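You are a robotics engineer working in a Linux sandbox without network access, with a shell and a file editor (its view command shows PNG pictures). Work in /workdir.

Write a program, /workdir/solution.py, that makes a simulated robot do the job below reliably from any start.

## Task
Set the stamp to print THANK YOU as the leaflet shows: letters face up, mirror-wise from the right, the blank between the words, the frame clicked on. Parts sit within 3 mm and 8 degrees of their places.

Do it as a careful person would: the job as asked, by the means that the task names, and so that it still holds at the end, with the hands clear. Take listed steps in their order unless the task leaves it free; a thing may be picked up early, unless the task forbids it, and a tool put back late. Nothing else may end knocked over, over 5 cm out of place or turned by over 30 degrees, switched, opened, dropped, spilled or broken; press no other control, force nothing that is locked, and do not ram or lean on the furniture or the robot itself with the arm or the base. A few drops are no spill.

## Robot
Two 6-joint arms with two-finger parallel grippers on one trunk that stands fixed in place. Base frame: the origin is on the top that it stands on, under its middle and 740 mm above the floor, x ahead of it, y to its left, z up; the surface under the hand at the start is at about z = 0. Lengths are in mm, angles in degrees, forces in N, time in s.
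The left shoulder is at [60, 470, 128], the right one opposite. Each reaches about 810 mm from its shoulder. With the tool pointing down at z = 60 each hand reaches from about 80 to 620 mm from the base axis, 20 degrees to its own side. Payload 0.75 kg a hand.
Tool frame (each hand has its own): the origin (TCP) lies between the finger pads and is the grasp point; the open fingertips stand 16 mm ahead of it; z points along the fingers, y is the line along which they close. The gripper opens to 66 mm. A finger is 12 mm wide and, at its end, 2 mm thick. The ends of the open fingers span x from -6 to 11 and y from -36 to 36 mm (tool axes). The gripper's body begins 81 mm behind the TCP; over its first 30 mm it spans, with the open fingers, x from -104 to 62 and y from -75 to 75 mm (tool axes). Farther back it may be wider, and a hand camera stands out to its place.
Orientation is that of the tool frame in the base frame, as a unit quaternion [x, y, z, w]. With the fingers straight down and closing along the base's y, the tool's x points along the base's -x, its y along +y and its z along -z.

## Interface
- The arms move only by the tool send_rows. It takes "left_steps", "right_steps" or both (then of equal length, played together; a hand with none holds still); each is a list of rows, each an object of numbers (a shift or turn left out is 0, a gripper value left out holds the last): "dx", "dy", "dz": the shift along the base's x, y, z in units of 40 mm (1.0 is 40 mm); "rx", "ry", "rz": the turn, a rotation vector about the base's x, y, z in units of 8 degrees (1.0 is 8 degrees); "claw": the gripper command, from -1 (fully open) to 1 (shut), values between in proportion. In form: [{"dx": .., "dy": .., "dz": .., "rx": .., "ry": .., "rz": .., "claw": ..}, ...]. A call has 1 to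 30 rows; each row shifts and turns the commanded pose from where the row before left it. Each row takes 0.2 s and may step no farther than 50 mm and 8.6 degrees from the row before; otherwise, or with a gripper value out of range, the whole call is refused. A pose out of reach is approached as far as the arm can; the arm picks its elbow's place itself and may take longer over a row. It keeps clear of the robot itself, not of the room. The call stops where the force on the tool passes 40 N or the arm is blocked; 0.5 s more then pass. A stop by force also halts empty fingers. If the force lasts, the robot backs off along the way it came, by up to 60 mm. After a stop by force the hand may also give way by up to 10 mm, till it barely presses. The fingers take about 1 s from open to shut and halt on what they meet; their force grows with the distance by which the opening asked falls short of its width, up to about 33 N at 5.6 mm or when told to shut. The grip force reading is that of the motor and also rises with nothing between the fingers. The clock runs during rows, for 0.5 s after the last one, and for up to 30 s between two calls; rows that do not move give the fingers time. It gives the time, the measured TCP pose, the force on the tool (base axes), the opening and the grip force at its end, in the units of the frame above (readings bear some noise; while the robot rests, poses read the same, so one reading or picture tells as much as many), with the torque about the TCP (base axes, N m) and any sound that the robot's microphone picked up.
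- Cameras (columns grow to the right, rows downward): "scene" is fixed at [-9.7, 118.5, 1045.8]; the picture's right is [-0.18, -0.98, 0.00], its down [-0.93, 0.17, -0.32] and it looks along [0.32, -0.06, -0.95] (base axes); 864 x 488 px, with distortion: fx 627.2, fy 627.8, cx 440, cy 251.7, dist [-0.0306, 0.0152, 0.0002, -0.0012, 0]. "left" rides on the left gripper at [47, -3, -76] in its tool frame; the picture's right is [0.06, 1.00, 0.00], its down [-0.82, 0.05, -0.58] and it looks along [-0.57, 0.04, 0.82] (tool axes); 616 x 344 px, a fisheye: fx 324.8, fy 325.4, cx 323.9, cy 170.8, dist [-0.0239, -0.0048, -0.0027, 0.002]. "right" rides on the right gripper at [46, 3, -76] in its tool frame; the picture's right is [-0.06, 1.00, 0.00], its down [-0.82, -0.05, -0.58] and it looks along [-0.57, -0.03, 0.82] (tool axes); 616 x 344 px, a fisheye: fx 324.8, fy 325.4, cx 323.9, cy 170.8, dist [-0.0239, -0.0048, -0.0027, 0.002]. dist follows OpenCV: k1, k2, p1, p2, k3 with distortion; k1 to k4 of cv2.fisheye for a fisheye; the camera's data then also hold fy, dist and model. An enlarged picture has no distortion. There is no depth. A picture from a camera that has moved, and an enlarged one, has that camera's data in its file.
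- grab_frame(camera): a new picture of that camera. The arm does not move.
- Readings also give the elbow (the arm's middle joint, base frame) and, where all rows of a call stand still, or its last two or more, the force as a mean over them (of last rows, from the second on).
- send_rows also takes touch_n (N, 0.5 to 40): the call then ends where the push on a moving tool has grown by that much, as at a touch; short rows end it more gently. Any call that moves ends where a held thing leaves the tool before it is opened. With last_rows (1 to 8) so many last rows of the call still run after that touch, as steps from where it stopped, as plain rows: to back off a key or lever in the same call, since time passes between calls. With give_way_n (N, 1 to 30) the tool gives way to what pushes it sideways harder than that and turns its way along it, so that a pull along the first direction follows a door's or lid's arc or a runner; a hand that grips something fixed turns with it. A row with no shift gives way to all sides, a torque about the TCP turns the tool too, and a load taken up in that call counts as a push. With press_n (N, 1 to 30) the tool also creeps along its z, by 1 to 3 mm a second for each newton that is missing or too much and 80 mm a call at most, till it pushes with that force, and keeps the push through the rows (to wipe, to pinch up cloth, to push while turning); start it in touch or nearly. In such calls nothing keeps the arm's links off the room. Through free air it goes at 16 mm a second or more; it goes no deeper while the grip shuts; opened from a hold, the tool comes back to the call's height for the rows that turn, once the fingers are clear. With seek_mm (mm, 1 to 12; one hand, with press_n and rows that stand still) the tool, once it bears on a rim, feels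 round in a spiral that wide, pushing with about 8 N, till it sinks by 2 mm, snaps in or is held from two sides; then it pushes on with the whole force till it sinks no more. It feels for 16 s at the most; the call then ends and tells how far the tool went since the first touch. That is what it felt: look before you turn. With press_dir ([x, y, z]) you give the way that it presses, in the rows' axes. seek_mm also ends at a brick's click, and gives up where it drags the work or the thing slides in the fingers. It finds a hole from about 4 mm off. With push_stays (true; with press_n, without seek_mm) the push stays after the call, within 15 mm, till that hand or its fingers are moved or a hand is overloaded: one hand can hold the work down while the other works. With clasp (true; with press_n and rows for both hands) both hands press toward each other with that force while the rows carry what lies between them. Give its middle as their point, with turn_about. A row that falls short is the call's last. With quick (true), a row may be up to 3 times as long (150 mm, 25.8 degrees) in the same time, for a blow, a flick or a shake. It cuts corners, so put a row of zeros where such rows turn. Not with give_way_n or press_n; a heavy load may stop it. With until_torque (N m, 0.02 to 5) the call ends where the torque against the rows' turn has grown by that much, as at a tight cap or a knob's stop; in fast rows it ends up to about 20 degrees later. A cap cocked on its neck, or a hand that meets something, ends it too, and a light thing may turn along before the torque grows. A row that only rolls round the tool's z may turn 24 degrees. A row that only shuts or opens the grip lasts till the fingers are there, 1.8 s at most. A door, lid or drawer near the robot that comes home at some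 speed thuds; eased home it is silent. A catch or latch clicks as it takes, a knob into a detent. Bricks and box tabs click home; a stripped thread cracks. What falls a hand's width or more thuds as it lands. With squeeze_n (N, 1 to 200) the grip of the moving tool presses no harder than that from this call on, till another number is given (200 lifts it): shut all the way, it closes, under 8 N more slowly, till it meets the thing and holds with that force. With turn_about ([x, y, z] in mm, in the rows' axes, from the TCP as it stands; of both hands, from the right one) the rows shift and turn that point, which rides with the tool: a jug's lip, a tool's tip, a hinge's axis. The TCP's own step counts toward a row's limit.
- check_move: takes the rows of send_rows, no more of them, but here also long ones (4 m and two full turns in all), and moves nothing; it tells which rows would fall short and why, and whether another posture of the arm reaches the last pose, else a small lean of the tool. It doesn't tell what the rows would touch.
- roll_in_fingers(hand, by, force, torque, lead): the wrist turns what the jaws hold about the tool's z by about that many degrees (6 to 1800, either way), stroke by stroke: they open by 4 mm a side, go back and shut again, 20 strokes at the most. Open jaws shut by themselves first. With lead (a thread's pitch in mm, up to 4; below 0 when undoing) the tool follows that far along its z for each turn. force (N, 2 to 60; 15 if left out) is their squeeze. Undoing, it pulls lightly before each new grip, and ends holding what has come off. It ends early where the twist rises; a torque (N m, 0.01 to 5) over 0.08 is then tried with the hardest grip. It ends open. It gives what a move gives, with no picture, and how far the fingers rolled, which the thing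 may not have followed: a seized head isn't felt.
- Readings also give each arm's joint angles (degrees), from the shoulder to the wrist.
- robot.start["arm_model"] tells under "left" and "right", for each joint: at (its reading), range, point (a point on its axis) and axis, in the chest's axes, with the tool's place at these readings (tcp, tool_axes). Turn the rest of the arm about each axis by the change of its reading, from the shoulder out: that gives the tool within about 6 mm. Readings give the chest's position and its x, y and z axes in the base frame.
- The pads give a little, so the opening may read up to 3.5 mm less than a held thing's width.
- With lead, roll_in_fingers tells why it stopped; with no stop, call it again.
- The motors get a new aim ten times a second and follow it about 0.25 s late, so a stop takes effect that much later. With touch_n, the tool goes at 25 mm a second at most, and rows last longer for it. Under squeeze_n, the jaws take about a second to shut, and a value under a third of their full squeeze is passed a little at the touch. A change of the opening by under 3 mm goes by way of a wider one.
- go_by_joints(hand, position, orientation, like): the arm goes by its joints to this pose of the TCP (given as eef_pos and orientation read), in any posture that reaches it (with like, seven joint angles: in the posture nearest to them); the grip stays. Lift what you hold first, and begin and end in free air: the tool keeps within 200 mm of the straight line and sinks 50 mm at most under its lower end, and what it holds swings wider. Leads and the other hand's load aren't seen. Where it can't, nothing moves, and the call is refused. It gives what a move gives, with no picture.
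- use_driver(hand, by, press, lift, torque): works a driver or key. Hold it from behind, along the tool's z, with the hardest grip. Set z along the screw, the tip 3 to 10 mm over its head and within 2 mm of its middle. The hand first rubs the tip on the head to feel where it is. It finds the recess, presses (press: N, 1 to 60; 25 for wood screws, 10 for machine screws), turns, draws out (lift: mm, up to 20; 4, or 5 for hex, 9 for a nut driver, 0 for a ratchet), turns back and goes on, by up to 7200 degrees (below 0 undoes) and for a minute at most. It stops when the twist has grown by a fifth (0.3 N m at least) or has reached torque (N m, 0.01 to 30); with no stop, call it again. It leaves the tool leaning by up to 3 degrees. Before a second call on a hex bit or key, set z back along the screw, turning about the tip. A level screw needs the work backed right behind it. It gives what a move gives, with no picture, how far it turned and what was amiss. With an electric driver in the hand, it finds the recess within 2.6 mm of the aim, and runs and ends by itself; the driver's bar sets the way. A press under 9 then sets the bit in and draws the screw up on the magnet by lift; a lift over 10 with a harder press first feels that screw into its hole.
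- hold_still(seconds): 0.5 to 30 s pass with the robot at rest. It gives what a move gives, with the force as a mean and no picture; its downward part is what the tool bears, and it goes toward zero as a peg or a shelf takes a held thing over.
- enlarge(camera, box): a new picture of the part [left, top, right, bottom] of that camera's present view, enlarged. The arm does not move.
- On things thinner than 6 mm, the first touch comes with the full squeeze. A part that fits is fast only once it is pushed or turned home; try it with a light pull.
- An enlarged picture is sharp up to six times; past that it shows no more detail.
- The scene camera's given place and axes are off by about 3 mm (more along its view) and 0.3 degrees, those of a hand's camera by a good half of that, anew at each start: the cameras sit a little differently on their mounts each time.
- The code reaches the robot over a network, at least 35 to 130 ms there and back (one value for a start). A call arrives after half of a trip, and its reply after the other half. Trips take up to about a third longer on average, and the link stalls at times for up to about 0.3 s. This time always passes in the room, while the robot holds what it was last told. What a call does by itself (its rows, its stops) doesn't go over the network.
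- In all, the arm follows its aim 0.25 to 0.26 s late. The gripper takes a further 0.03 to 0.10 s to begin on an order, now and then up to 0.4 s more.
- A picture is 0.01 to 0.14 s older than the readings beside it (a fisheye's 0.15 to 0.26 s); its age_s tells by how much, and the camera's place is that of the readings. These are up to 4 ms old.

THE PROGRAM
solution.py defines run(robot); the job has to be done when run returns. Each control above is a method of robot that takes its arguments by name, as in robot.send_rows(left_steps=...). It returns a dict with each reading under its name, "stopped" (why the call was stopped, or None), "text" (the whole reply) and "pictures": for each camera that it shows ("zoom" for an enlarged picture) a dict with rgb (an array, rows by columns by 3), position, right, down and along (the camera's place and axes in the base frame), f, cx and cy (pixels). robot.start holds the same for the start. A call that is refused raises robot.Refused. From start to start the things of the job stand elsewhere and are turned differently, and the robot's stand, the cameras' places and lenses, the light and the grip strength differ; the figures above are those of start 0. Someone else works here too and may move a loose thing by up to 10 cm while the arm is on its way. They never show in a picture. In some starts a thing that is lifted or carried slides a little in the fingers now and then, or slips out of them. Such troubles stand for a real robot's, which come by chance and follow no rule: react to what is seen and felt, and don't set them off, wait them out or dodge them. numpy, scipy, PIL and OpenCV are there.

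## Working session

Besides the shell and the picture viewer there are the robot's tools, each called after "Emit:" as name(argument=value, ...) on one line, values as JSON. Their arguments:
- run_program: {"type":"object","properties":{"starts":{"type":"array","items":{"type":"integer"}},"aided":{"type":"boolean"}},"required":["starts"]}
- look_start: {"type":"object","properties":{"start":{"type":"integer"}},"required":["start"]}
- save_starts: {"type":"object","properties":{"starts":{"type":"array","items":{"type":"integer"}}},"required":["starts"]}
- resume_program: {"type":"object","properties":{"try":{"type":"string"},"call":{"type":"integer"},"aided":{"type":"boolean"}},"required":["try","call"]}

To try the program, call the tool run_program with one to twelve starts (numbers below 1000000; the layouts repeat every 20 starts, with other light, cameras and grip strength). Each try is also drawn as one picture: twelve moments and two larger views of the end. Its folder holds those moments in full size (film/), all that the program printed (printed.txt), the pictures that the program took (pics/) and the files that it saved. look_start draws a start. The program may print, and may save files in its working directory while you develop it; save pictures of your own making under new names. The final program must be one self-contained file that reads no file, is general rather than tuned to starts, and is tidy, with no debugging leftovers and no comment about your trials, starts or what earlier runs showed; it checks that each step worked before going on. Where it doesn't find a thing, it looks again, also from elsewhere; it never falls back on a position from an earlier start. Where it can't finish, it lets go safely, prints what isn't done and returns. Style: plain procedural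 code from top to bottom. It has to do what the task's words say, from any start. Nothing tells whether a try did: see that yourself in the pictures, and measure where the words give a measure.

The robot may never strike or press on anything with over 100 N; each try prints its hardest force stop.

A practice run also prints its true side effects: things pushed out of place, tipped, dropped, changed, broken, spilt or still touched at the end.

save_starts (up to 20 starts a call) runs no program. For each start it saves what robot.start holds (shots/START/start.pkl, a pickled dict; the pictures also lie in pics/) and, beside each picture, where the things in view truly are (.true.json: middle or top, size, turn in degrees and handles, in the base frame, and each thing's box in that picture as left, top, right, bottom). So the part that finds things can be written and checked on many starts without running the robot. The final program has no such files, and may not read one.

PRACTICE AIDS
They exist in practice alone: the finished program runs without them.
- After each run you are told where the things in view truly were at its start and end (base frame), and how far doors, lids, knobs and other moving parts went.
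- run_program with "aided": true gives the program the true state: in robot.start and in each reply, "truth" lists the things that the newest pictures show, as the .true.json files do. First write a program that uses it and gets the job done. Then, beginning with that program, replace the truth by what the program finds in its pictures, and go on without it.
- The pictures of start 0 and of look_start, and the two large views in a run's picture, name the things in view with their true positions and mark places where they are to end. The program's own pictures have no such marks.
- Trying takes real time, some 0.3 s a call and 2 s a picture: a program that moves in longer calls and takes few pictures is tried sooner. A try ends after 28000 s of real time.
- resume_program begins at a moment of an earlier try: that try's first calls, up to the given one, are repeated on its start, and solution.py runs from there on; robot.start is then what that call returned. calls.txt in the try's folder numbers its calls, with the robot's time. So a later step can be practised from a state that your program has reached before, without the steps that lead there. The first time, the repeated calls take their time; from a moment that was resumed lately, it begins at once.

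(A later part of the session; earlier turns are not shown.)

```bash
cd /workdir; cat dev/src/40_motion.py dev/src/45_plan.py
```

```text
# ---------------------------------------------------------------- moving the arms
# The joints trail their command by a sag plus or minus a slack, and their readings are off by
# a bias. Sag and slack are learnt from the readings, the bias from the hand camera.

JOINTS = [0, 1, 3, 4, 5, 6]
DOWN = np.diag([-1., 1, -1])
FULL_OPENING = 66.0
WRIST_TO_TOOL = 199.7
LONGEST_STRETCH = 597.0
CARRY_HEIGHT = 66.0
WINDUP = .45


class Mishap(Exception):
    """A move was stopped, or a thing is not where it should be."""


def make_arm(start, hand):
    model = start["arm_model"][hand]
    at, limits, points, axes = (np.array(model[key], float)[JOINTS] for key in ("at", "range", "point", "axis"))
    chest = pose(start["chest position"], Rotation.from_matrix(np.transpose(start["chest axes"])).as_matrix())
    tool = pose(model["tcp"], Rotation.from_matrix(np.transpose(model["tool_axes"])).as_matrix())
    arm = Record(hand=hand, side=1 if hand == "left" else -1, at=at, limits=limits,
                 points=apply(chest, points), axes=axes / norm(axes, axis=1, keepdims=True) @ chest[:3, :3].T,
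                 tool=chest @ tool, bias=np.zeros(6), doubt=None, calibrated=False, approaches=0,
                 sag=np.array([0, -.9, -.5, 0, -.1, 0]), slack=np.array([.3, .65, .45, .1, .15, .2]),
                 load=None, held=None, grip=None)
    take_reading(arm, start)
    arm.mount = arm.given_mount = inv(forward(arm, arm.joints)[0]) @ make_view(start["pictures"][hand]).camera
    return arm


def joint_lines(arm, joints):
    """The tool's pose at these joint angles, a point on each joint's axis, and the axes."""
    T, points, axes = np.eye(4), [], []
    for point, axis, change in zip(arm.points, arm.axes, joints - arm.at):
        points.append(apply(T, point))
        axes.append(T[:3, :3] @ axis)
        rotation = turn(axis * change)
        T = T @ pose(point - rotation @ point, rotation)
    return T @ arm.tool, np.array(points), np.array(axes)


def forward(arm, joints):
    """The tool's pose at these joint angles, and its change per degree of each joint."""
    T, points, axes = joint_lines(arm, joints)
    return T, np.c_[np.radians(np.cross(axes, T[:3, 3] - points)), axes].T


def arm_solids(arm):
    """Convex solids that enclose the arm's foot, links and hand."""
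    T, points, _ = joint_lines(arm, arm.joints)
    ball = np.vstack([corners((-1, -1, -1), (1, 1, 1)) / np.sqrt(3), np.eye(3), -np.eye(3)])
    foot, shoulder, elbow = points[1] * [1, 1, 0], points[1], points[2]
    links = (foot, shoulder, 65), (shoulder, elbow, 38), (elbow, (2 * elbow + wrist(T)) / 3, 58), (elbow, wrist(T), 38)
    hand = np.vstack([apply(T, hand_points(66)[:, :3]), wrist(T) + 45 * ball])
    return [np.vstack([a + radius * ball, b + radius * ball]) for a, b, radius in links] + [hand]


def inverse(arm, T, joints):
    for _ in range(25):
        now, slopes = forward(arm, joints)
        step = np.linalg.solve(slopes, difference(T, now))
        joints = joints + step * min(1, 25 / (abs(step).max() + 1e-9))
        if abs(step).max() < .01:
            break
    return joints


def wrist(T):
    return T[:3, 3] - WRIST_TO_TOOL * T[:3, 2]


def stretch(arm, T):
    return norm(wrist(T) - arm.points[1])


def posture(arm, T, margin=0):
    """The true joint angles that hold the tool at T with the elbow up, or None."""
    if stretch(arm, T) > LONGEST_STRETCH + .01:
        return None
    out = wrist(T) - arm.points[1]
    joints = np.array([-np.degrees(np.arctan2(out[1], out[0])), 30, 60, 0, 90, 0])
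    joints[5] = -heading(inv(forward(arm, joints)[0]) @ T)
    joints = (inverse(arm, T, joints) + 180) % 360 - 180
    inside = (abs(joints - arm.bias - arm.limits.mean(1)) < np.ptp(arm.limits, axis=1) / 2 - margin).all()
    return joints if inside and norm(difference(T, forward(arm, joints)[0])) < .1 else None


def take_reading(arm, reply):
    """The joint angles are rounded more coarsely than the tool's place, which refines them."""
    joints = np.array(reply[arm.hand + "_joint angles"])[JOINTS]
    T, slopes = forward(arm, joints)
    arm.joints = joints + np.linalg.pinv(slopes[:3]) @ (reply[arm.hand + "_eef_pos"] - T[:3, 3])
    arm.opening = reply[arm.hand + "_gripper_width"]


def tool_pose(arm):
    return forward(arm, arm.joints + arm.bias)[0]


def go_aside(job, arm, spot):
    """Go out of the scene camera's view by an absolute order, which makes the commanded pose known."""
    quaternion = Rotation.from_matrix(spot[:3, :3]).as_quat()
    take_reading(arm, job.robot.go_by_joints(hand=arm.hand, position=spot[:3, 3].tolist(), orientation=quaternion.tolist(),
                                             like=np.insert(arm.joints, 2, 0).tolist()))
    arm.command = spot


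def home(arm):
    return pose(arm.points[1] + [220, 20 * arm.side, 130], DOWN)


def second_home(arm):
    """A pose in which the arm uncovers what it hides from the scene camera at home."""
    return pose(arm.points[1] + [120, -200 * arm.side, 130], turn(-60 * arm.side * EZ) @ DOWN)


def send(job, arm, aims, opening=None, rest=0, **options):
    """Command these poses one after the other, then rest for some rows."""
    rows = []
    for aim in aims:
        step = difference(aim, arm.command)
        count = int(max(norm(step[:3]) / 49, norm(step[3:]) / 8.4)) + 1
        rows += [step / count / [40, 40, 40, 8, 8, 8]] * count
        arm.command = aim
    rows = [dict(zip(("dx", "dy", "dz", "rx", "ry", "rz"), map(float, row))) for row in rows + [np.zeros(6)] * rest]
    if opening is not None:
        rows[0]["claw"] = float(1 - 2 * opening / FULL_OPENING)
    for first in range(0, len(rows), 30):
        reply = job.robot.send_rows(**{arm.hand + "_steps": rows[first:first + 30]}, **options)
        take_reading(arm, reply)
        job.snaps += reply["text"].count("snap")
        if reply["stopped"]:
            arm.command = forward(arm, arm.joints)[0]
            raise Mishap(reply["stopped"])


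def follow(job, arm, path, steady=False, **options):
    """Lead the joints through these true angles; in a steady move they keep the lead that they have."""
    joints, aims = arm.joints, []
    lead = inverse(arm, arm.command, joints) - joints
    for target in np.subtract(path, arm.bias):
        moving = abs(target - joints) > .02
        if not steady:
            lead = np.where(moving, arm.sag + np.sign(target - joints) * arm.slack, lead)
        joints = np.where(moving, target, joints)
        aims.append(forward(arm, joints + lead)[0])
    send(job, arm, aims, **options)


def within_reach(arm, T):
    out = wrist(T) - arm.points[1]
    return pose(out * min(0, LONGEST_STRETCH / norm(out) - 1)) @ T


def line(arm, joints, goal, stride):
    """Joint angles along the straight way from a posture to a pose nearby."""
    start, path = forward(arm, joints)[0], []
    step = difference(goal, start)
    count = int(max(norm(step[:3]) / stride, norm(step[3:]) / 6)) + 1
    for share in np.arange(1, count + 1) / count:
        joints = inverse(arm, within_reach(arm, moved(start, step * share)), joints)
        path.append(joints)
    return path


def glide(job, arm, goal, stride=20, **options):
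    follow(job, arm, line(arm, arm.joints + arm.bias, goal, stride), **options)


def approach(job, arm, goal, back, route=(), **options):
    """Come to a pose from a shift back, each joint moving one way to the end so that its slack is taken up.

    Learns by how much the joints fall short, and gives the distance that is left.
    """
    route = list(route) or line(arm, arm.joints + arm.bias, pose(back) @ goal, 20)
    path = line(arm, route[-1], goal, 5)
    way = np.where(path[-1] - route[-1] > -.03, 1, -1)
    windups = np.outer(np.r_[1, np.linspace(1, 0, len(path)), 0], WINDUP * way)
    follow(job, arm, route[:-1] + list(route[-1:] * 2 + path - windups), rest=1, **options)
    arm.approaches += 1
    short = np.clip(path[-1] - arm.bias - arm.joints, -.9, .9) * max(.4, 1 / arm.approaches)
    arm.sag = arm.sag + .8 * short
    arm.slack = np.clip(arm.slack + .2 * way * short, .05, 1.2)
    return norm(difference(goal, tool_pose(arm))[:3])


def go_on(job, arm, shift):
    """Carry an approach further."""
    glide(job, arm, pose(shift) @ tool_pose(arm), stride=4, steady=True, rest=1)


def sweep(arm, start, goal):
    """Joint angles between two postures: the tool goes straight and turns as the joints do."""
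    a, b = forward(arm, start)[0], forward(arm, goal)[0]
    turns = [forward(arm, start + (goal - start) * share)[0] for share in np.linspace(0, 1, 5)]
    turning = sum(norm(difference(x, y)[3:]) for x, y in zip(turns, turns[1:]))
    count = int(max(norm(b[:3, 3] - a[:3, 3]) / 38, turning / 7.5)) + 1
    path = []
    for share in np.arange(1, count + 1) / count:
        joints = start + (goal - start) * share
        T = pose(a[:3, 3] + (b[:3, 3] - a[:3, 3]) * share, forward(arm, joints)[0][:3, :3])
        path.append(inverse(arm, within_reach(arm, T), joints))
    return path


def climb(arm, joints, pull):
    """Joint angles from a posture up to the carrying height, and then some way toward the open table."""
    T = forward(arm, joints)[0]
    lowest = apply(T, hand_points(30)[:, :3])[:, 2].min()
    if arm.load:
        lowest = min(lowest, apply(T @ arm.held, corners_of(arm.load))[:, 2].min())
    path = [joints]
    if lowest < CARRY_HEIGHT - 3:
        T = raised(T, CARRY_HEIGHT - lowest)
        path += line(arm, joints, T, 26)
    if pull:
        toward = np.r_[(260, 200 * arm.side) - T[:2, 3], 0]
        path += line(arm, path[-1], pose(toward * min(1, pull / norm(toward))) @ T, 38)
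    return path


def route_to(job, arm, goal):
    """Joint angles to a pose by way of the carrying height, turning where there is room; the other arm makes way."""
    if job.busy not in (None, arm):
        park(job, job.busy)
    job.busy, arm.approaches, end = arm, 0, posture(arm, within_reach(arm, goal))
    if end is None:
        raise Mishap("a pose is out of reach")
    walls, routes = obstacles(job, arm.load), []
    for pull in (0, 60, 120, 200):
        out, back = climb(arm, arm.joints + arm.bias, pull), climb(arm, end, pull)
        across = sweep(arm, out[-1], back[-1])
        gap = min(clearance(walls, forward(arm, joints)[0], 40) for joints in across)
        routes.append((gap, out[1:] + across + back[-2::-1]))
        if gap > 6:
            break
    return max(routes, key=lambda route: route[0])[1]


def travel(job, arm, goal, back=None, **options):
    """Go to a pose far off; with a shift back, end with an approach from there."""
    if back is None:
        follow(job, arm, route_to(job, arm, goal), rest=1, **options)
    else:
        approach(job, arm, goal, back, route_to(job, arm, pose(back) @ goal), **options)


def park(job, arm):
    follow(job, arm, route_to(job, arm, home(arm)), opening=None if arm.load else FULL_OPENING)
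    go_aside(job, arm, home(arm))
    job.busy = None


def hand_view(job, arm, points, margin=15):
    """An enlarged picture of the hand camera around these points, with the fingers masked."""
    lens = job.robot.start["pictures"][arm.hand]
    local = apply(inv(tool_pose(arm) @ arm.mount), points)
    aside = norm(local[:, :2], axis=1, keepdims=True) + 1e-9
    pixels = lens["f"] * np.arctan2(aside, local[:, 2:]) * local[:, :2] / aside + [lens["cx"], lens["cy"]]
    size = np.array(lens["rgb"].shape[1::-1])
    side = np.clip(np.ptp(pixels, axis=0).max() + 2 * margin * lens["f"] / np.median(local[:, 2]), 110, size[1])
    low = np.clip((pixels.min(0) + pixels.max(0) - side) / 2, 0, size - side)
    box = [int(value) for value in (*low, *(low + side))]
    view = make_view(job.robot.enlarge(camera=arm.hand, box=box)["pictures"]["zoom"])
    arm.joints = inverse(arm, view.camera @ inv(arm.given_mount), arm.joints)
    view.camera = tool_pose(arm) @ arm.mount
    for side in (1, -1):
        inner = arm.opening / 2 + 1
        finger = np.vstack([corners((-2.5, inner, 16), (9.5, inner + 3, 16)),
                            corners((-19, inner + 2, -60), (28, inner + 30, -60))]) * [1, side, 1]
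        outline = cv2.convexHull(project(view, apply(tool_pose(arm), finger)).astype(np.int32))
        cv2.fillConvexPoly(view.masked, outline, 1)
    return view


def calibrate_mount(job, arm):
    """Find where the hand camera truly sits from how it sees the open fingers."""
    part = fingers_shape(arm.opening)
    view, tool = hand_view(job, arm, apply(tool_pose(arm), part.edges[:, :3])), tool_pose(arm)
    view.masked[:] = 0
    guesses = [pose(depth * view.camera[:3, 2]) @ tool for depth in (-8, -4, 0, 4, 8)]
    found = locate(view, part, guesses, 4, (4, 4, 4, .05, .05, .05))
    if found.score > .5:
        arm.mount = inv(found.pose) @ view.camera


def learn_bias(arm, seen, known, spread):
    """Update the joints' bias from a part seen at one pose and known to be at another.

    Gives the part's pose as seen with the new bias.
    """
    tool, slopes = forward(arm, arm.joints + arm.bias)
    if arm.doubt is None:
        arm.doubt = inv(slopes) @ np.diag(np.square([4, 4, 4, 3, 3, 3])) @ inv(slopes).T + .4 * np.eye(6)
    slopes[:3] += np.radians(np.cross(slopes[3:].T, seen[:3, 3] - tool[:3, 3])).T
    arm.doubt = arm.doubt + np.diag(np.square([.1, .15, .15, .3, .3, .3]))
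    gain = arm.doubt @ slopes.T @ inv(slopes @ arm.doubt @ slopes.T + np.diag(np.square(spread)))
    arm.bias = arm.bias + gain @ difference(known, seen)
    arm.doubt = arm.doubt - gain @ slopes @ arm.doubt
    return tool_pose(arm) @ inv(tool) @ seen


# ---------------------------------------------------------------- choosing grips and places

WORK_AREA = (40, -410), (520, 410)
LOOK_BACK = pose((5, 0, -60))


def grid(step, area=WORK_AREA):
    axes = [np.linspace(a, b, 2 * int(np.ceil((b - a) / step)) + 1)[1::2] for a, b in zip(*area)]
    return np.array([(x, y, 0) for x, y in product(*axes)])


def board_margin(job, points):
    """How far inside the board's outline the points lie."""
    return (BOARD_BOX[1][:2] - abs(apply(inv(job.board), points)[..., :2])).min(-1)


def surface(job, point):
    return BOARD_HEIGHT if board_margin(job, point) > 0 else 0.


def lying_on(height, T, points=BLOCK_CORNERS):
    """The pose, lowered or lifted till the lowest of its points is at this height."""
    return raised(T, height - apply(T, points)[:, 2].min())


def known_parts(job, ignored=None):
    """The shapes and poses of the things that have been found."""
    things = [thing for thing in job.blocks + [job.frame] if thing is not None and thing is not ignored]
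    parts = [(holder_shape(job.seated), job.holder), (leaflet_shape(), job.leaflet)]
    return [part for part in parts if part[1] is not None] + [(shape_of(thing), thing.pose) for thing in things]


def obstacles(job, ignored=None, floor=True):
    """Boxes to keep out of. Beside the work area, nothing has been looked at, so the hands stay high there."""
    boxes = [(T, *box) for part, T in known_parts(job, ignored) + [(board_shape(), job.board)] for box in part.boxes]
    boxes += [(np.eye(4), (-45, -45, 0), (45, 45, 90)), (np.eye(4), (-25, -25, 0), (25, 25, 900))]
    if job.leaflet is not None:
        boxes.append((job.leaflet, (-216, 20, -60), (216, 311, 6)))
    for arm in job.arms:
        foot = pose(arm.points[1] * [1, 1, 0])
        boxes += [(foot, (-60, -60, 0), (60, 60, 165)), (foot, (-85, -85, 0), (85, 85, 20))]
        side = max([WORK_AREA[1][1]] + [arm.side * block.pose[1, 3] + 30 for block in job.blocks])
        boxes.append((pose((350, arm.side * (side + 200), 0)), (-160, -200, 0), (250, 200, 52)))
    if floor:
        boxes += [(np.eye(4), (-900, -900, -500), (900, 900, 0)), (job.board, *BOARD_BOX)]
    poses, lows, highs = (np.array(column, float) for column in zip(*boxes))
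    return Record(into=inv(poses), middles=(lows + highs) / 2, halves=(highs - lows) / 2, efforts={},
                  failures=job.failures)


def distances(walls, points):
    local = points @ walls.into[:, :3, :3].transpose(0, 2, 1) + (walls.into[:, :3, 3] - walls.middles)[:, None]
    outside = np.maximum(abs(local) - walls.halves[:, None], 0)
    return np.sqrt(np.einsum("knj,knj->kn", outside, outside).min(0))


def clearance(walls, T, opening):
    points = hand_points(opening)
    return (distances(walls, apply(T, points[:, :3])) - points[:, 3]).min()


@cache
def block_grips():
    """Poses of the tool on a block. Only those that close along its y leave room for its neighbours."""
    grips = []
    for yaw, pitch, back in product((0, 90, 180, 270), range(-180, 180, 6), (0, 4)):
        across = yaw % 180 == 90
        cos, sin = np.cos(np.radians(pitch)), np.sin(np.radians(pitch))
        height = 14 + 7.5 * cos if across else 21.7 + 1.8 * sin ** 2
        if across or abs(pitch) <= 96:
            tool = pose(height * EZ, turn(yaw * EZ) @ turn(pitch * EY) @ DOWN) @ pose((-3, 0, -10.5 - back))
            grips.append(Record(pose=tool, opening=26, width=14, sink=0, inserts=not across and abs(pitch) <= 24,
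                                cost=2 * back + .3 * np.clip(pitch, 0, 24)))
    return grips


@cache
def frame_grips():
    """Poses of the tool across the frame, or on one rail. On flat ground the fingers sink till they touch that."""
    spots = [(x, 0) for x in (0, -25, 25, -50, 50, -80, 80)] + list(product((0, -45, 45), (-14.25, 14.25)))
    return [Record(pose=pose((x, y, -depth), turn(yaw * EZ) @ turn(pitch * EY) @ DOWN) @ pose((-3, 0, -16)),
                   opening=21 if y else 54, width=11 if y else 39, sink=(7.5 - depth) * .7,
                   inserts=not y and abs(x) < 60, cost=.4 * abs(x) + 2 * abs(y) + abs(pitch) + 4 * (7.5 - depth))
            for (x, y), yaw, pitch, depth in product(spots, (0, 180), (0, -12, 12, -22), (7.5, 4))]


def grips_of(thing):
    return frame_grips() if thing.name == "frame" else block_grips()


def at_carrying_height(T):
    return raised(T, max(0, CARRY_HEIGHT + 30 - T[2, 3]))


def strain(arm, T):
    """The cost of leaning the tool and of stretching the arm."""
    lean, reach = np.degrees(np.arccos(np.clip(-T[2, 2], -1, 1))), stretch(arm, at_carrying_height(T))
    if lean > 46 or reach > LONGEST_STRETCH - 5:
        return np.inf
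    return lean / 3 + max(0, lean - 30) + .7 * max(0, reach - 550)


def hindrance(walls, arm, T, opening):
    """The cost of coming near other things with the tool at T or on its way there, and of earlier failures there."""
    key = arm.hand, opening, T.round(2).tobytes()
    if key not in walls.efforts:
        gap = min(clearance(walls, way, opening) for way in (T, T @ pose(-20 * EZ), T @ LOOK_BACK, raised(T, 30)))
        ways = T, at_carrying_height(T), within_reach(arm, T @ LOOK_BACK)
        possible = gap > .5 and all(posture(arm, way, 8) is not None for way in ways)
        failures = sum(np.exp(-norm(difference(T, other)) / 25) for hand, other in walls.failures if hand == arm.hand)
        walls.efforts[key] = 30 / gap + 25 * failures if possible else np.inf
    return walls.efforts[key]


def cheapest(walls, options):
    """The best of the options (cost, arm, opening, tool poses, anything), with its whole cost; or None."""
    rough = [cost + sum(strain(arm, T) for T in poses) for cost, arm, _, poses, _ in options]
    lowest, best = np.inf, None
    for number in np.argsort(rough):
        cost = rough[number]
        if cost >= lowest:
            break
        _, arm, opening, poses, detail = options[number]
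        for T in poses:
            cost += hindrance(walls, arm, T, opening) if cost < lowest else 0
        if cost < lowest:
            lowest, best = cost, Record(cost=cost, arm=arm, poses=poses, detail=detail)
    return best


def holds(job, thing, T, test=lambda grip: True):
    return [(arm, grip) for arm, grip in product(job.arms, grips_of(thing))
            if test(grip) and (T[2, :3] @ grip.pose[:3, 2]) < -.69 and strain(arm, T @ grip.pose) < np.inf]


def plan_insertion(job, walls, thing, T, seats):
    """The best way to take a thing that lies at T straight to one of its seats in the holder."""
    above = pose(4 * EZ) if thing.name == "frame" else np.eye(4)
    return cheapest(walls, [(grip.cost, arm, grip.opening, (T @ grip.pose, job.holder @ above @ goal @ grip.pose),
                             Record(grip=grip, seat=goal))
                            for arm, grip in holds(job, thing, T, lambda grip: grip.inserts) for goal in seats])


def free_poses(job, thing, tilts):
    """Poses in which a thing could rest on clear and level ground."""
    walls, points = obstacles(job, thing, floor=False), corners_of(thing)
    outline, centring = shape_of(thing).edges[::12, :3], pose(-points.mean(0))
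    places = grid(35, ((130, -260), (440, 260)))
    room = distances(walls, places + 20 * EZ)
    order = np.argsort(norm((places - [270, 0, 0]) * [.06, .12, 0], axis=1) - np.minimum(room, 75))
    chosen, poses = [], []
    for place in places[order]:
        if len(chosen) < 7 and all(norm(place - other) > 60 for other in chosen):
            fitting = []
            for tilt, yaw in product(tilts, range(0, 360, 30)):
                T = lying_on(surface(job, place), pose(place) @ spin(yaw * EZ) @ spin(tilt) @ centring, points)
                margins = board_margin(job, apply(T, outline))
                if (margins.min() > 10 or margins.max() < -14) and distances(walls, apply(T, outline)).min() > 14:
                    fitting.append(T)
            poses += fitting
            chosen += [place] * bool(fitting)
    return poses


def release_pose(thing, rest, held):
    """The tool's pose for setting a thing down; a block is left tipped, to right itself, where that saves lean."""
    tool, points = rest @ inv(held), corners_of(thing)
    lean = np.degrees(np.arctan2(tool[2, 0], -tool[2, 2]))
    tip = np.sign(lean) * np.clip(abs(lean) - 32, 0, 16)
    middle = pose(apply(rest, points.mean(0)))
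    tool = middle @ spin(-tip * tool[:3, 1]) @ inv(middle) @ tool
    tips = corners((-3, -10, 18), (9, 10, 18))
    return lying_on(apply(rest, points)[:, 2].min(), tool, np.vstack([apply(held, points), tips])), abs(tip)


def plan_transfer(job, walls, thing, targets):
    """The best way to set a thing down in one of the targets (cost of going on from there, pose)."""
    options = []
    for arm, grip in holds(job, thing, thing.pose):
        for cost, rest in targets:
            if rest[2, :3] @ grip.pose[:3, 2] < -.46:
                tool, tip = release_pose(thing, rest, inv(grip.pose))
                options.append((cost + tip + grip.cost, arm, grip.opening, (thing.pose @ grip.pose, tool),
                                Record(grip=grip, seat=None, rest=rest)))
    return cheapest(walls, options)


def plan_move(job, thing, seats):
    """Straight to the seat if that is easy; else by way of a free place, standing or, failing that, lying."""
    walls = obstacles(job, thing)
    direct = plan_insertion(job, walls, thing, thing.pose, seats)
    if direct and direct.cost < 65:
        return direct
    onward = [(plan_insertion(job, walls, thing, T, seats), T) for T in free_poses(job, thing, RESTING_TILTS[:1])]
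    targets = [(25 + plan.cost if seats else 0, T) for plan, T in onward if plan or not seats]
    plans = [plan for plan in (direct, plan_transfer(job, walls, thing, targets)) if plan]
    if plans or thing.name == "frame":
        return min(plans, key=lambda plan: plan.cost, default=None)
    targets = []
    for T in free_poses(job, thing, RESTING_TILTS[1:5])[::5]:
        righting = holds(job, thing, T, lambda grip: grip.pose[2, 2] < -.5)
        plan = cheapest(walls, [(0, arm, grip.opening, (T @ grip.pose,), None) for arm, grip in righting])
        targets += [(plan.cost, T)] if plan else []
    return plan_transfer(job, walls, thing, targets)


def plan_look(job, point, distance, arms, facing=EZ, along=None):
    """A pose from which a hand camera sees a point, if it can be from the side that faces a direction."""
    options = []
    for arm, yaw, pitch in product(arms, range(0, 360, 30), (-42, -28, -14, 0, 14)):
        T = pose(point, turn(yaw * EZ) @ turn(pitch * EY) @ DOWN) @ pose((.36 * distance - 20, 0, -distance))
        cost = 2 * max(0, angle((T @ arm.mount)[:3, 3] - point, facing) - 45) + 15 * (arm is not job.busy)
        cost += .05 * norm(difference(T, tool_pose(arm))[3:])
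        if along is not None:
            cost += 30 * abs(T[:3, 1] @ along)
        options.append((cost, arm, FULL_OPENING, (T,), None))
    return cheapest(obstacles(job), options)
```

```bash
cd /workdir; cat dev/src/50_survey.py
```

```text
# ---------------------------------------------------------------- finding the things

LEAFLET_AREA = (400, -300), (700, 300)
BLOCK_COUNT = len(WORD) + len(SPARES)


def headings(place, rest, yaws):
    return [pose(place) @ spin(yaw * EZ) @ rest for yaw in yaws]


def turned(T, yaws):
    return [moved(T, np.r_[0, 0, 0, yaw * EZ]) for yaw in yaws]


def middle_of(T):
    return apply(T, BLOCK_MIDDLE)


def resting_poses(place):
    """The ways in which a block can rest on a place, leaving out those that look alike."""
    return [T for tilt, stop in ((0 * EX, 180), (90 * EY, 360), (101 * EX, 360))
            for T in headings(place, lying_on(0, spin(tilt) @ pose(-BLOCK_MIDDLE)), range(0, stop, 15))]


def any_poses(middle):
    """Poses of a block, turned every way about its middle."""
    tilts = [(0, 0), (180, 0)] + list(product(range(26, 180, 32), range(0, 180, 45))) + [(90, 0)]
    return [T for tilt, roll in tilts
            for T in headings(middle, spin(tilt * EY) @ spin(roll * EZ) @ pose(-BLOCK_MIDDLE), range(0, 360, 20))]


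def contrasts(view, part, T):
    """From -1 to 1 for each pair of points across a large part's border: how well their colours suit it; 0 if unseen."""
    inside, outside = apply(T, part.border.inside), apply(T, part.border.outside)
    levels = np.log(sample(view.image, project(view, [inside, outside])) + 10) @ part.border.tone
    seen, eye = in_sight(view, inside) & in_sight(view, outside), apply(inv(T), view.camera[:3, 3])
    seen &= ~hidden(part, part.border.inside, eye) & ~hidden(part, part.border.outside, eye)
    return np.tanh((levels[0] - levels[1] - part.border.least) / .15) * seen


def stands_out(view, part, T):
    return contrasts(view, part, T).mean()


def search(view, part, rest, detail, places, yaws=range(0, 360, 5)):
    """The best fit of a large part that rests near any of the places."""
    def best(hits, count):
        return [T for _, T in sorted(hits, key=lambda hit: -hit[0] - .2 * stands_out(view, part, hit[1]))[:count]]

    hits = [hit for place in places for hit in slide_search(view, part, headings(place, rest, yaws), 65, detail)[:4]]
    for count, spacing, zoom in ((50, 1.5, 1), (16, .7, 2)):
        hits = [hit for T in best(hits, count) for hit in
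                slide_search(view, part, turned(T, spacing * np.arange(-2, 3)), 8 / zoom / detail, zoom * detail)[:1]]
    fits = [fit(view, part, T, RESTING, 1.2 / detail) for T in best(hits, 8)]
    return max(fits, key=lambda found: merit(found) + .5 * stands_out(view, part, found.pose),
               default=Record(pose=rest, score=0, share=0, evidence=0))


def refine(view, part, T, reach, slack=FREE, yaws=(0,)):
    """Fit a large part near a pose, from several heights and once more from the best fit."""
    guesses = [raised(guess, height) for guess in turned(T, yaws) for height in (-reach / 2, 0, reach / 2)]
    found = locate(view, part, guesses, reach, slack, 5, 1, min(1.6, 12 / reach))
    rolled = [found.pose @ spin(roll * EX) for roll in (-2.5, 0, 2.5)]
    return max([found] + [fit(view, part, start, slack) for start in rolled], key=merit)


def true_ends(view, part, found, slack=FREE):
    """The holder also fits when it is slid along by whole pockets; its ends and letters tell where it truly is."""
    def support(rival):
        return rival.evidence + 4 * np.maximum(contrasts(view, part, rival.pose), 0).sum()

    rivals = [fit(view, part, found.pose @ pose(count * PITCH * EX), (2, 2, 2, 1, 1, 1), .8) for count in range(-4, 5)]
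    best = max(rivals, key=support)
    return found if best is rivals[4] else fit(view, part, best.pose, slack)


def is_wooden(view, T):
    red, green, blue = sample(view.image, project(view, apply(T, corners((-4, -4, 5), (4, 4, 22))))[None])[0].mean(0)
    return red > 1.05 * green and red > 1.12 * blue


def gap_in_view(view, A, B):
    """How far apart two blocks seem in a picture, in mm."""
    return norm(project(view, middle_of(A)) - project(view, middle_of(B))) / pixels_per_mm(view, middle_of(A))


def polish(view, part, T, slack):
    """Fit a block; where its height is free, from several depths along the line of sight."""
    sight = middle_of(T) - view.camera[:3, 3]
    starts = [pose(share * sight) @ T for share in ((0,) if slack is RESTING else (0, -.05, .05))]
    return max((fit(view, part, start, slack) for start in starts), key=merit)


def identify(view, starts, slack):
    """Fit a block from some guesses and read its letter."""
    readings = []
    for found in sorted((fit(view, block_shape(None), T, slack, 2) for T in starts), key=merit)[-3:]:
        name, T, clarity = read_letter(view, found.pose)
        plain = None
        if clarity < .3 or name == "blank":
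            plain = polish(view, block_shape("blank"), found.pose, slack)
            found = max(polish(view, block_shape(None), found.pose, slack), plain, key=merit)
            name, T, clarity = read_letter(view, found.pose)
        if clarity >= .3 and name != "blank":
            found = polish(view, block_shape(name), T, slack)
            name, T, clarity = read_letter(view, found.pose)
        if name == "blank" and found is not plain:
            clarity *= .3
        score = merit(found) + .12 * clarity * (name != "blank") + .04 * T[2, 2]
        readings.append(Record(pose=T, name=name, clarity=clarity, score=score, share=found.share, checked=False))
    return max(readings, key=lambda block: block.score)


def find_blocks(view, guesses, reach, slack):
    """The blocks near these groups of guessed poses."""
    hits = [hit for group in guesses for hit in slide_search(view, block_shape(None), group, reach, 1.1, 2)]
    heaps, blocks = [], []
    for score, T in sorted((hit for hit in hits if hit[0] > .2), key=lambda hit: -hit[0])[:800]:
        heap = next((heap for heap in heaps if gap_in_view(view, heap[0], T) < 10), None)
        if heap is not None:
            heap.append(T)
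        elif score > .26 and is_wooden(view, T) and in_sight(view, apply(T, BLOCK_CORNERS)).mean() > .25:
            heaps.append([T])
    for heap in heaps:
        if all(gap_in_view(view, block.pose, heap[0]) > 14 for block in blocks if block.score > .75):
            standing = [T for T in heap[5:] if T[2, 2] > .9]
            blocks.append(identify(view, heap[:5] + standing[:2], slack))
    return distinct(view, [block for block in blocks if block.score > .68 and is_wooden(view, block.pose)])


def distinct(view, blocks):
    kept = []
    for block in sorted(blocks, key=lambda block: -block.score * (1 + block.share)):
        if all(gap_in_view(view, other.pose, block.pose) > 12 for other in kept):
            kept.append(block)
    return kept


def hide_behind_parts(job, view):
    """Leave out of a block's fit what the larger things and the seated letters cover."""
    view.covers = [(part, T) for part, T in known_parts(job) if all(T is not block.pose for block in job.blocks)]


def along_sight(view, point, rise):
    """The shift along the line of sight by which a point rises so much."""
    ray = point - view.camera[:3, 3]
    return pose(rise * ray / ray[2])


def beside(T, point):
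    """How far a point lies beside the holder's body or the frame, at this pose."""
    return norm(np.maximum(abs(apply(inv(T), point)[:2]) - (104, 20), 0))


def blocks_in(job, view, thorough):
    """All loose blocks in a picture; a thorough search also takes in those that lie on the holder or the frame."""
    hide_behind_parts(job, view)
    places = np.array([place + surface(job, place) * EZ for place in grid(60)])
    pixels, edge = project(view, places), 35 * np.array([[pixels_per_mm(view, place)] for place in places])
    shown = ((pixels > -edge) & (pixels < view.masked.shape[::-1] + edge)).all(1) & (edge[:, 0] < 300)
    blocks = find_blocks(view, [resting_poses(place) for place in places[shown]], 33, RESTING)
    for block in blocks:
        middle = middle_of(block.pose)
        gap = apply(block.pose, BLOCK_CORNERS)[:, 2].min() - surface(job, middle)
        block.pose = along_sight(view, middle, -gap) @ block.pose
    for T in (job.holder, job.frame and job.frame.pose):
        if T is not None:
            blocks = [block for block in blocks if beside(T, middle_of(block.pose)) > 2]
            tops = apply(T, [(x, 0, 12) for x in (-80, -27, 27, 80)])
            tops = tops[in_sight(view, tops + 20 * EZ) & thorough]
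            blocks += find_blocks(view, [any_poses(top) for top in tops], 30, LOOSE)
    return unseated(job, view, blocks)


def unseated(job, view, blocks):
    return [block for block in blocks
            if all(gap_in_view(view, job.holder @ seat(index), block.pose) > 9 for index in job.seated)]


def nearer_way_round(T, other):
    return min(T, T @ spin(180 * EZ), key=lambda way: norm(difference(way, other)[3:]))


def note_block(job, block):
    """Enter a block in the list, in place of what was known of it."""
    for old in list(job.blocks):
        near = norm(middle_of(old.pose) - middle_of(block.pose)) < 13
        if near and old.clarity > block.clarity and angle(old.pose[:3, 2], block.pose[:3, 2]) < 25:
            block.name, block.clarity, block.pose = old.name, old.clarity, nearer_way_round(block.pose, old.pose)
        if near or (old.name == block.name and block.clarity > .8):
            job.blocks = [other for other in job.blocks if other is not old]
    job.blocks.append(block)


def scene_view(job, low, high):
    """An enlarged part of the scene camera's picture, with the arms masked."""
    size = np.array(job.scene.masked.shape[::-1])
    box = [int(value) for value in (*np.clip(low, 0, size - 40), *np.clip(high, 40, size))]
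    view = make_view(job.robot.enlarge(camera="scene", box=box)["pictures"]["zoom"])
    view.camera = job.levelling @ view.camera
    return masking(view, [solid for arm in job.arms for solid in arm_solids(arm)])


def scene_closeup(job, part, T):
    pixels = project(job.scene, apply(T, part.edges[:, :3]))
    return scene_view(job, pixels.min(0) - 20, pixels.max(0) + 20)


def scene_tiles(job):
    """Enlarged pictures that cover the work area."""
    places = grid(30)
    places = places[in_sight(job.scene, places)]
    pixels, scale = project(job.scene, places), pixels_per_mm(job.scene, places.mean(0))
    size = np.array(job.scene.masked.shape[::-1]) * max(scale / 2.1, 1 / 6)
    overlap = 40 * scale
    low, high = pixels.min(0) - overlap / 2, pixels.max(0) + overlap / 2
    counts = np.maximum(np.ceil((high - low - overlap) / (size - overlap)), 1).astype(int)
    for corner in product(*map(np.linspace, low, high - size, counts)):
        if (abs(pixels - corner - size / 2) < size / 2 - overlap / 2).all(1).any():
            yield scene_view(job, corner, corner + size)


def level_scene(job):
    """Find the board, and correct the scene camera's pose so that the board lies flat on the table."""
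    whole, part = scene_view(job, (0, 0), job.scene.masked.shape[::-1]), board_shape()
    T = search(whole, part, pose(BOARD_HEIGHT * EZ), .15, grid(110), range(0, 180, 4)).pose
    T = max((T @ pose(x * EX) for x in sorted(range(-300, 301, 5), key=abs)), key=lambda T: stands_out(whole, part, T))
    view = scene_closeup(job, part, T)
    starts = [T @ pose((x, y, 0)) for x, y in product((-12, 0, 12), (-5, 0, 5))]
    found = max((fit(view, part, start, (8, 8, 8, .3, .3, 1), 5) for start in starts), key=merit)
    job.board = pose((*found.pose[:2, 3], BOARD_HEIGHT), turn(heading(found.pose) * EZ))
    if found.score > .5:
        job.levelling = job.board @ inv(found.pose)


def find_leaflet(job, view):
    found = search(view, leaflet_shape(), spin(60 * EX), .15, grid(110, LEAFLET_AREA), range(-130, -49, 4))
    if merit(found) > .45 and stands_out(view, leaflet_shape(), found.pose) > .15:
        job.leaflet = found.pose


def settled(job, view, T, underside):
    """The pose, moved along the line of sight till the part rests on the ground or the battens, if they are near."""
    gap = min(point[2] - surface(job, point) for point in apply(T, underside))
    on_battens = (abs(abs(apply(inv(job.board), T[:3, 3])[:2]) - (0, 45)) < (40, 30)).all()
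    if on_battens and underside is FRAME_CORNERS:
        gap -= BATTEN_HEIGHT
    return along_sight(view, T[:3, 3], -gap) @ T if abs(gap) < 10 else T


def find_large(view, part, heights, places, closeup, known=None):
    """The holder or the frame, looked for first where it was: its pose, or None."""
    for height in [None] * (known is not None) + heights:
        rough = known if height is None else search(view, part, pose(height * EZ), .3, places).pose
        close = closeup(part, rough)
        found = true_ends(close, part, refine(close, part, rough, 12, yaws=(-2, 0, 2)))
        if merit(found) > max(.68, .8 - .5 * stands_out(close, part, found.pose)):
            return found.pose
    return None


def find_holder_and_frame(job, view, places, closeup):
    """Look for whichever of the two is missing."""
    if job.holder is None:
        T = find_large(view, holder_shape(job.seated), [HOLDER_HEIGHT + 7], places, closeup, job.last_holder)
        job.holder = None if T is None else settled(job, view, T, HOLDER_UNDERSIDE)
    if job.frame is None:
        T = find_large(view, frame_shape(), [20, 50], places, closeup, job.last_frame)
        job.frame = None if T is None else Record(name="frame", pose=settled(job, view, T, FRAME_CORNERS))


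def survey(job, thorough):
    """Find the things with the scene camera, and list the places to look at with the hands, the likeliest first."""
    whole = scene_view(job, (0, 0), job.scene.masked.shape[::-1])
    if job.leaflet is None:
        find_leaflet(job, whole)
    find_holder_and_frame(job, whole, grid(110), lambda part, T: scene_closeup(job, part, T))
    if len(job.seated) < len(WORD) and (job.holder is not None or not job.seated):
        blocks = [block for view in scene_tiles(job) for block in blocks_in(job, view, thorough)]
        for block in distinct(job.scene, blocks)[::-1]:
            if block.clarity > .8 or all(gap_in_view(whole, block.pose, T) > 8 for T in job.phantoms):
                note_block(job, block)
    places = grid(150)
    spots = places[:, None] + grid(30, ((-75, -75), (75, 75)))
    hide_behind_parts(job, whole)
    open_to_view = in_sight(whole, spots.reshape(-1, 3)).reshape(spots.shape[:2])
    promise = 400 * open_to_view.mean(1) if job.last_seen is None else norm(places - job.last_seen, axis=1)
    job.unsearched = list(places[np.argsort(promise)])
```

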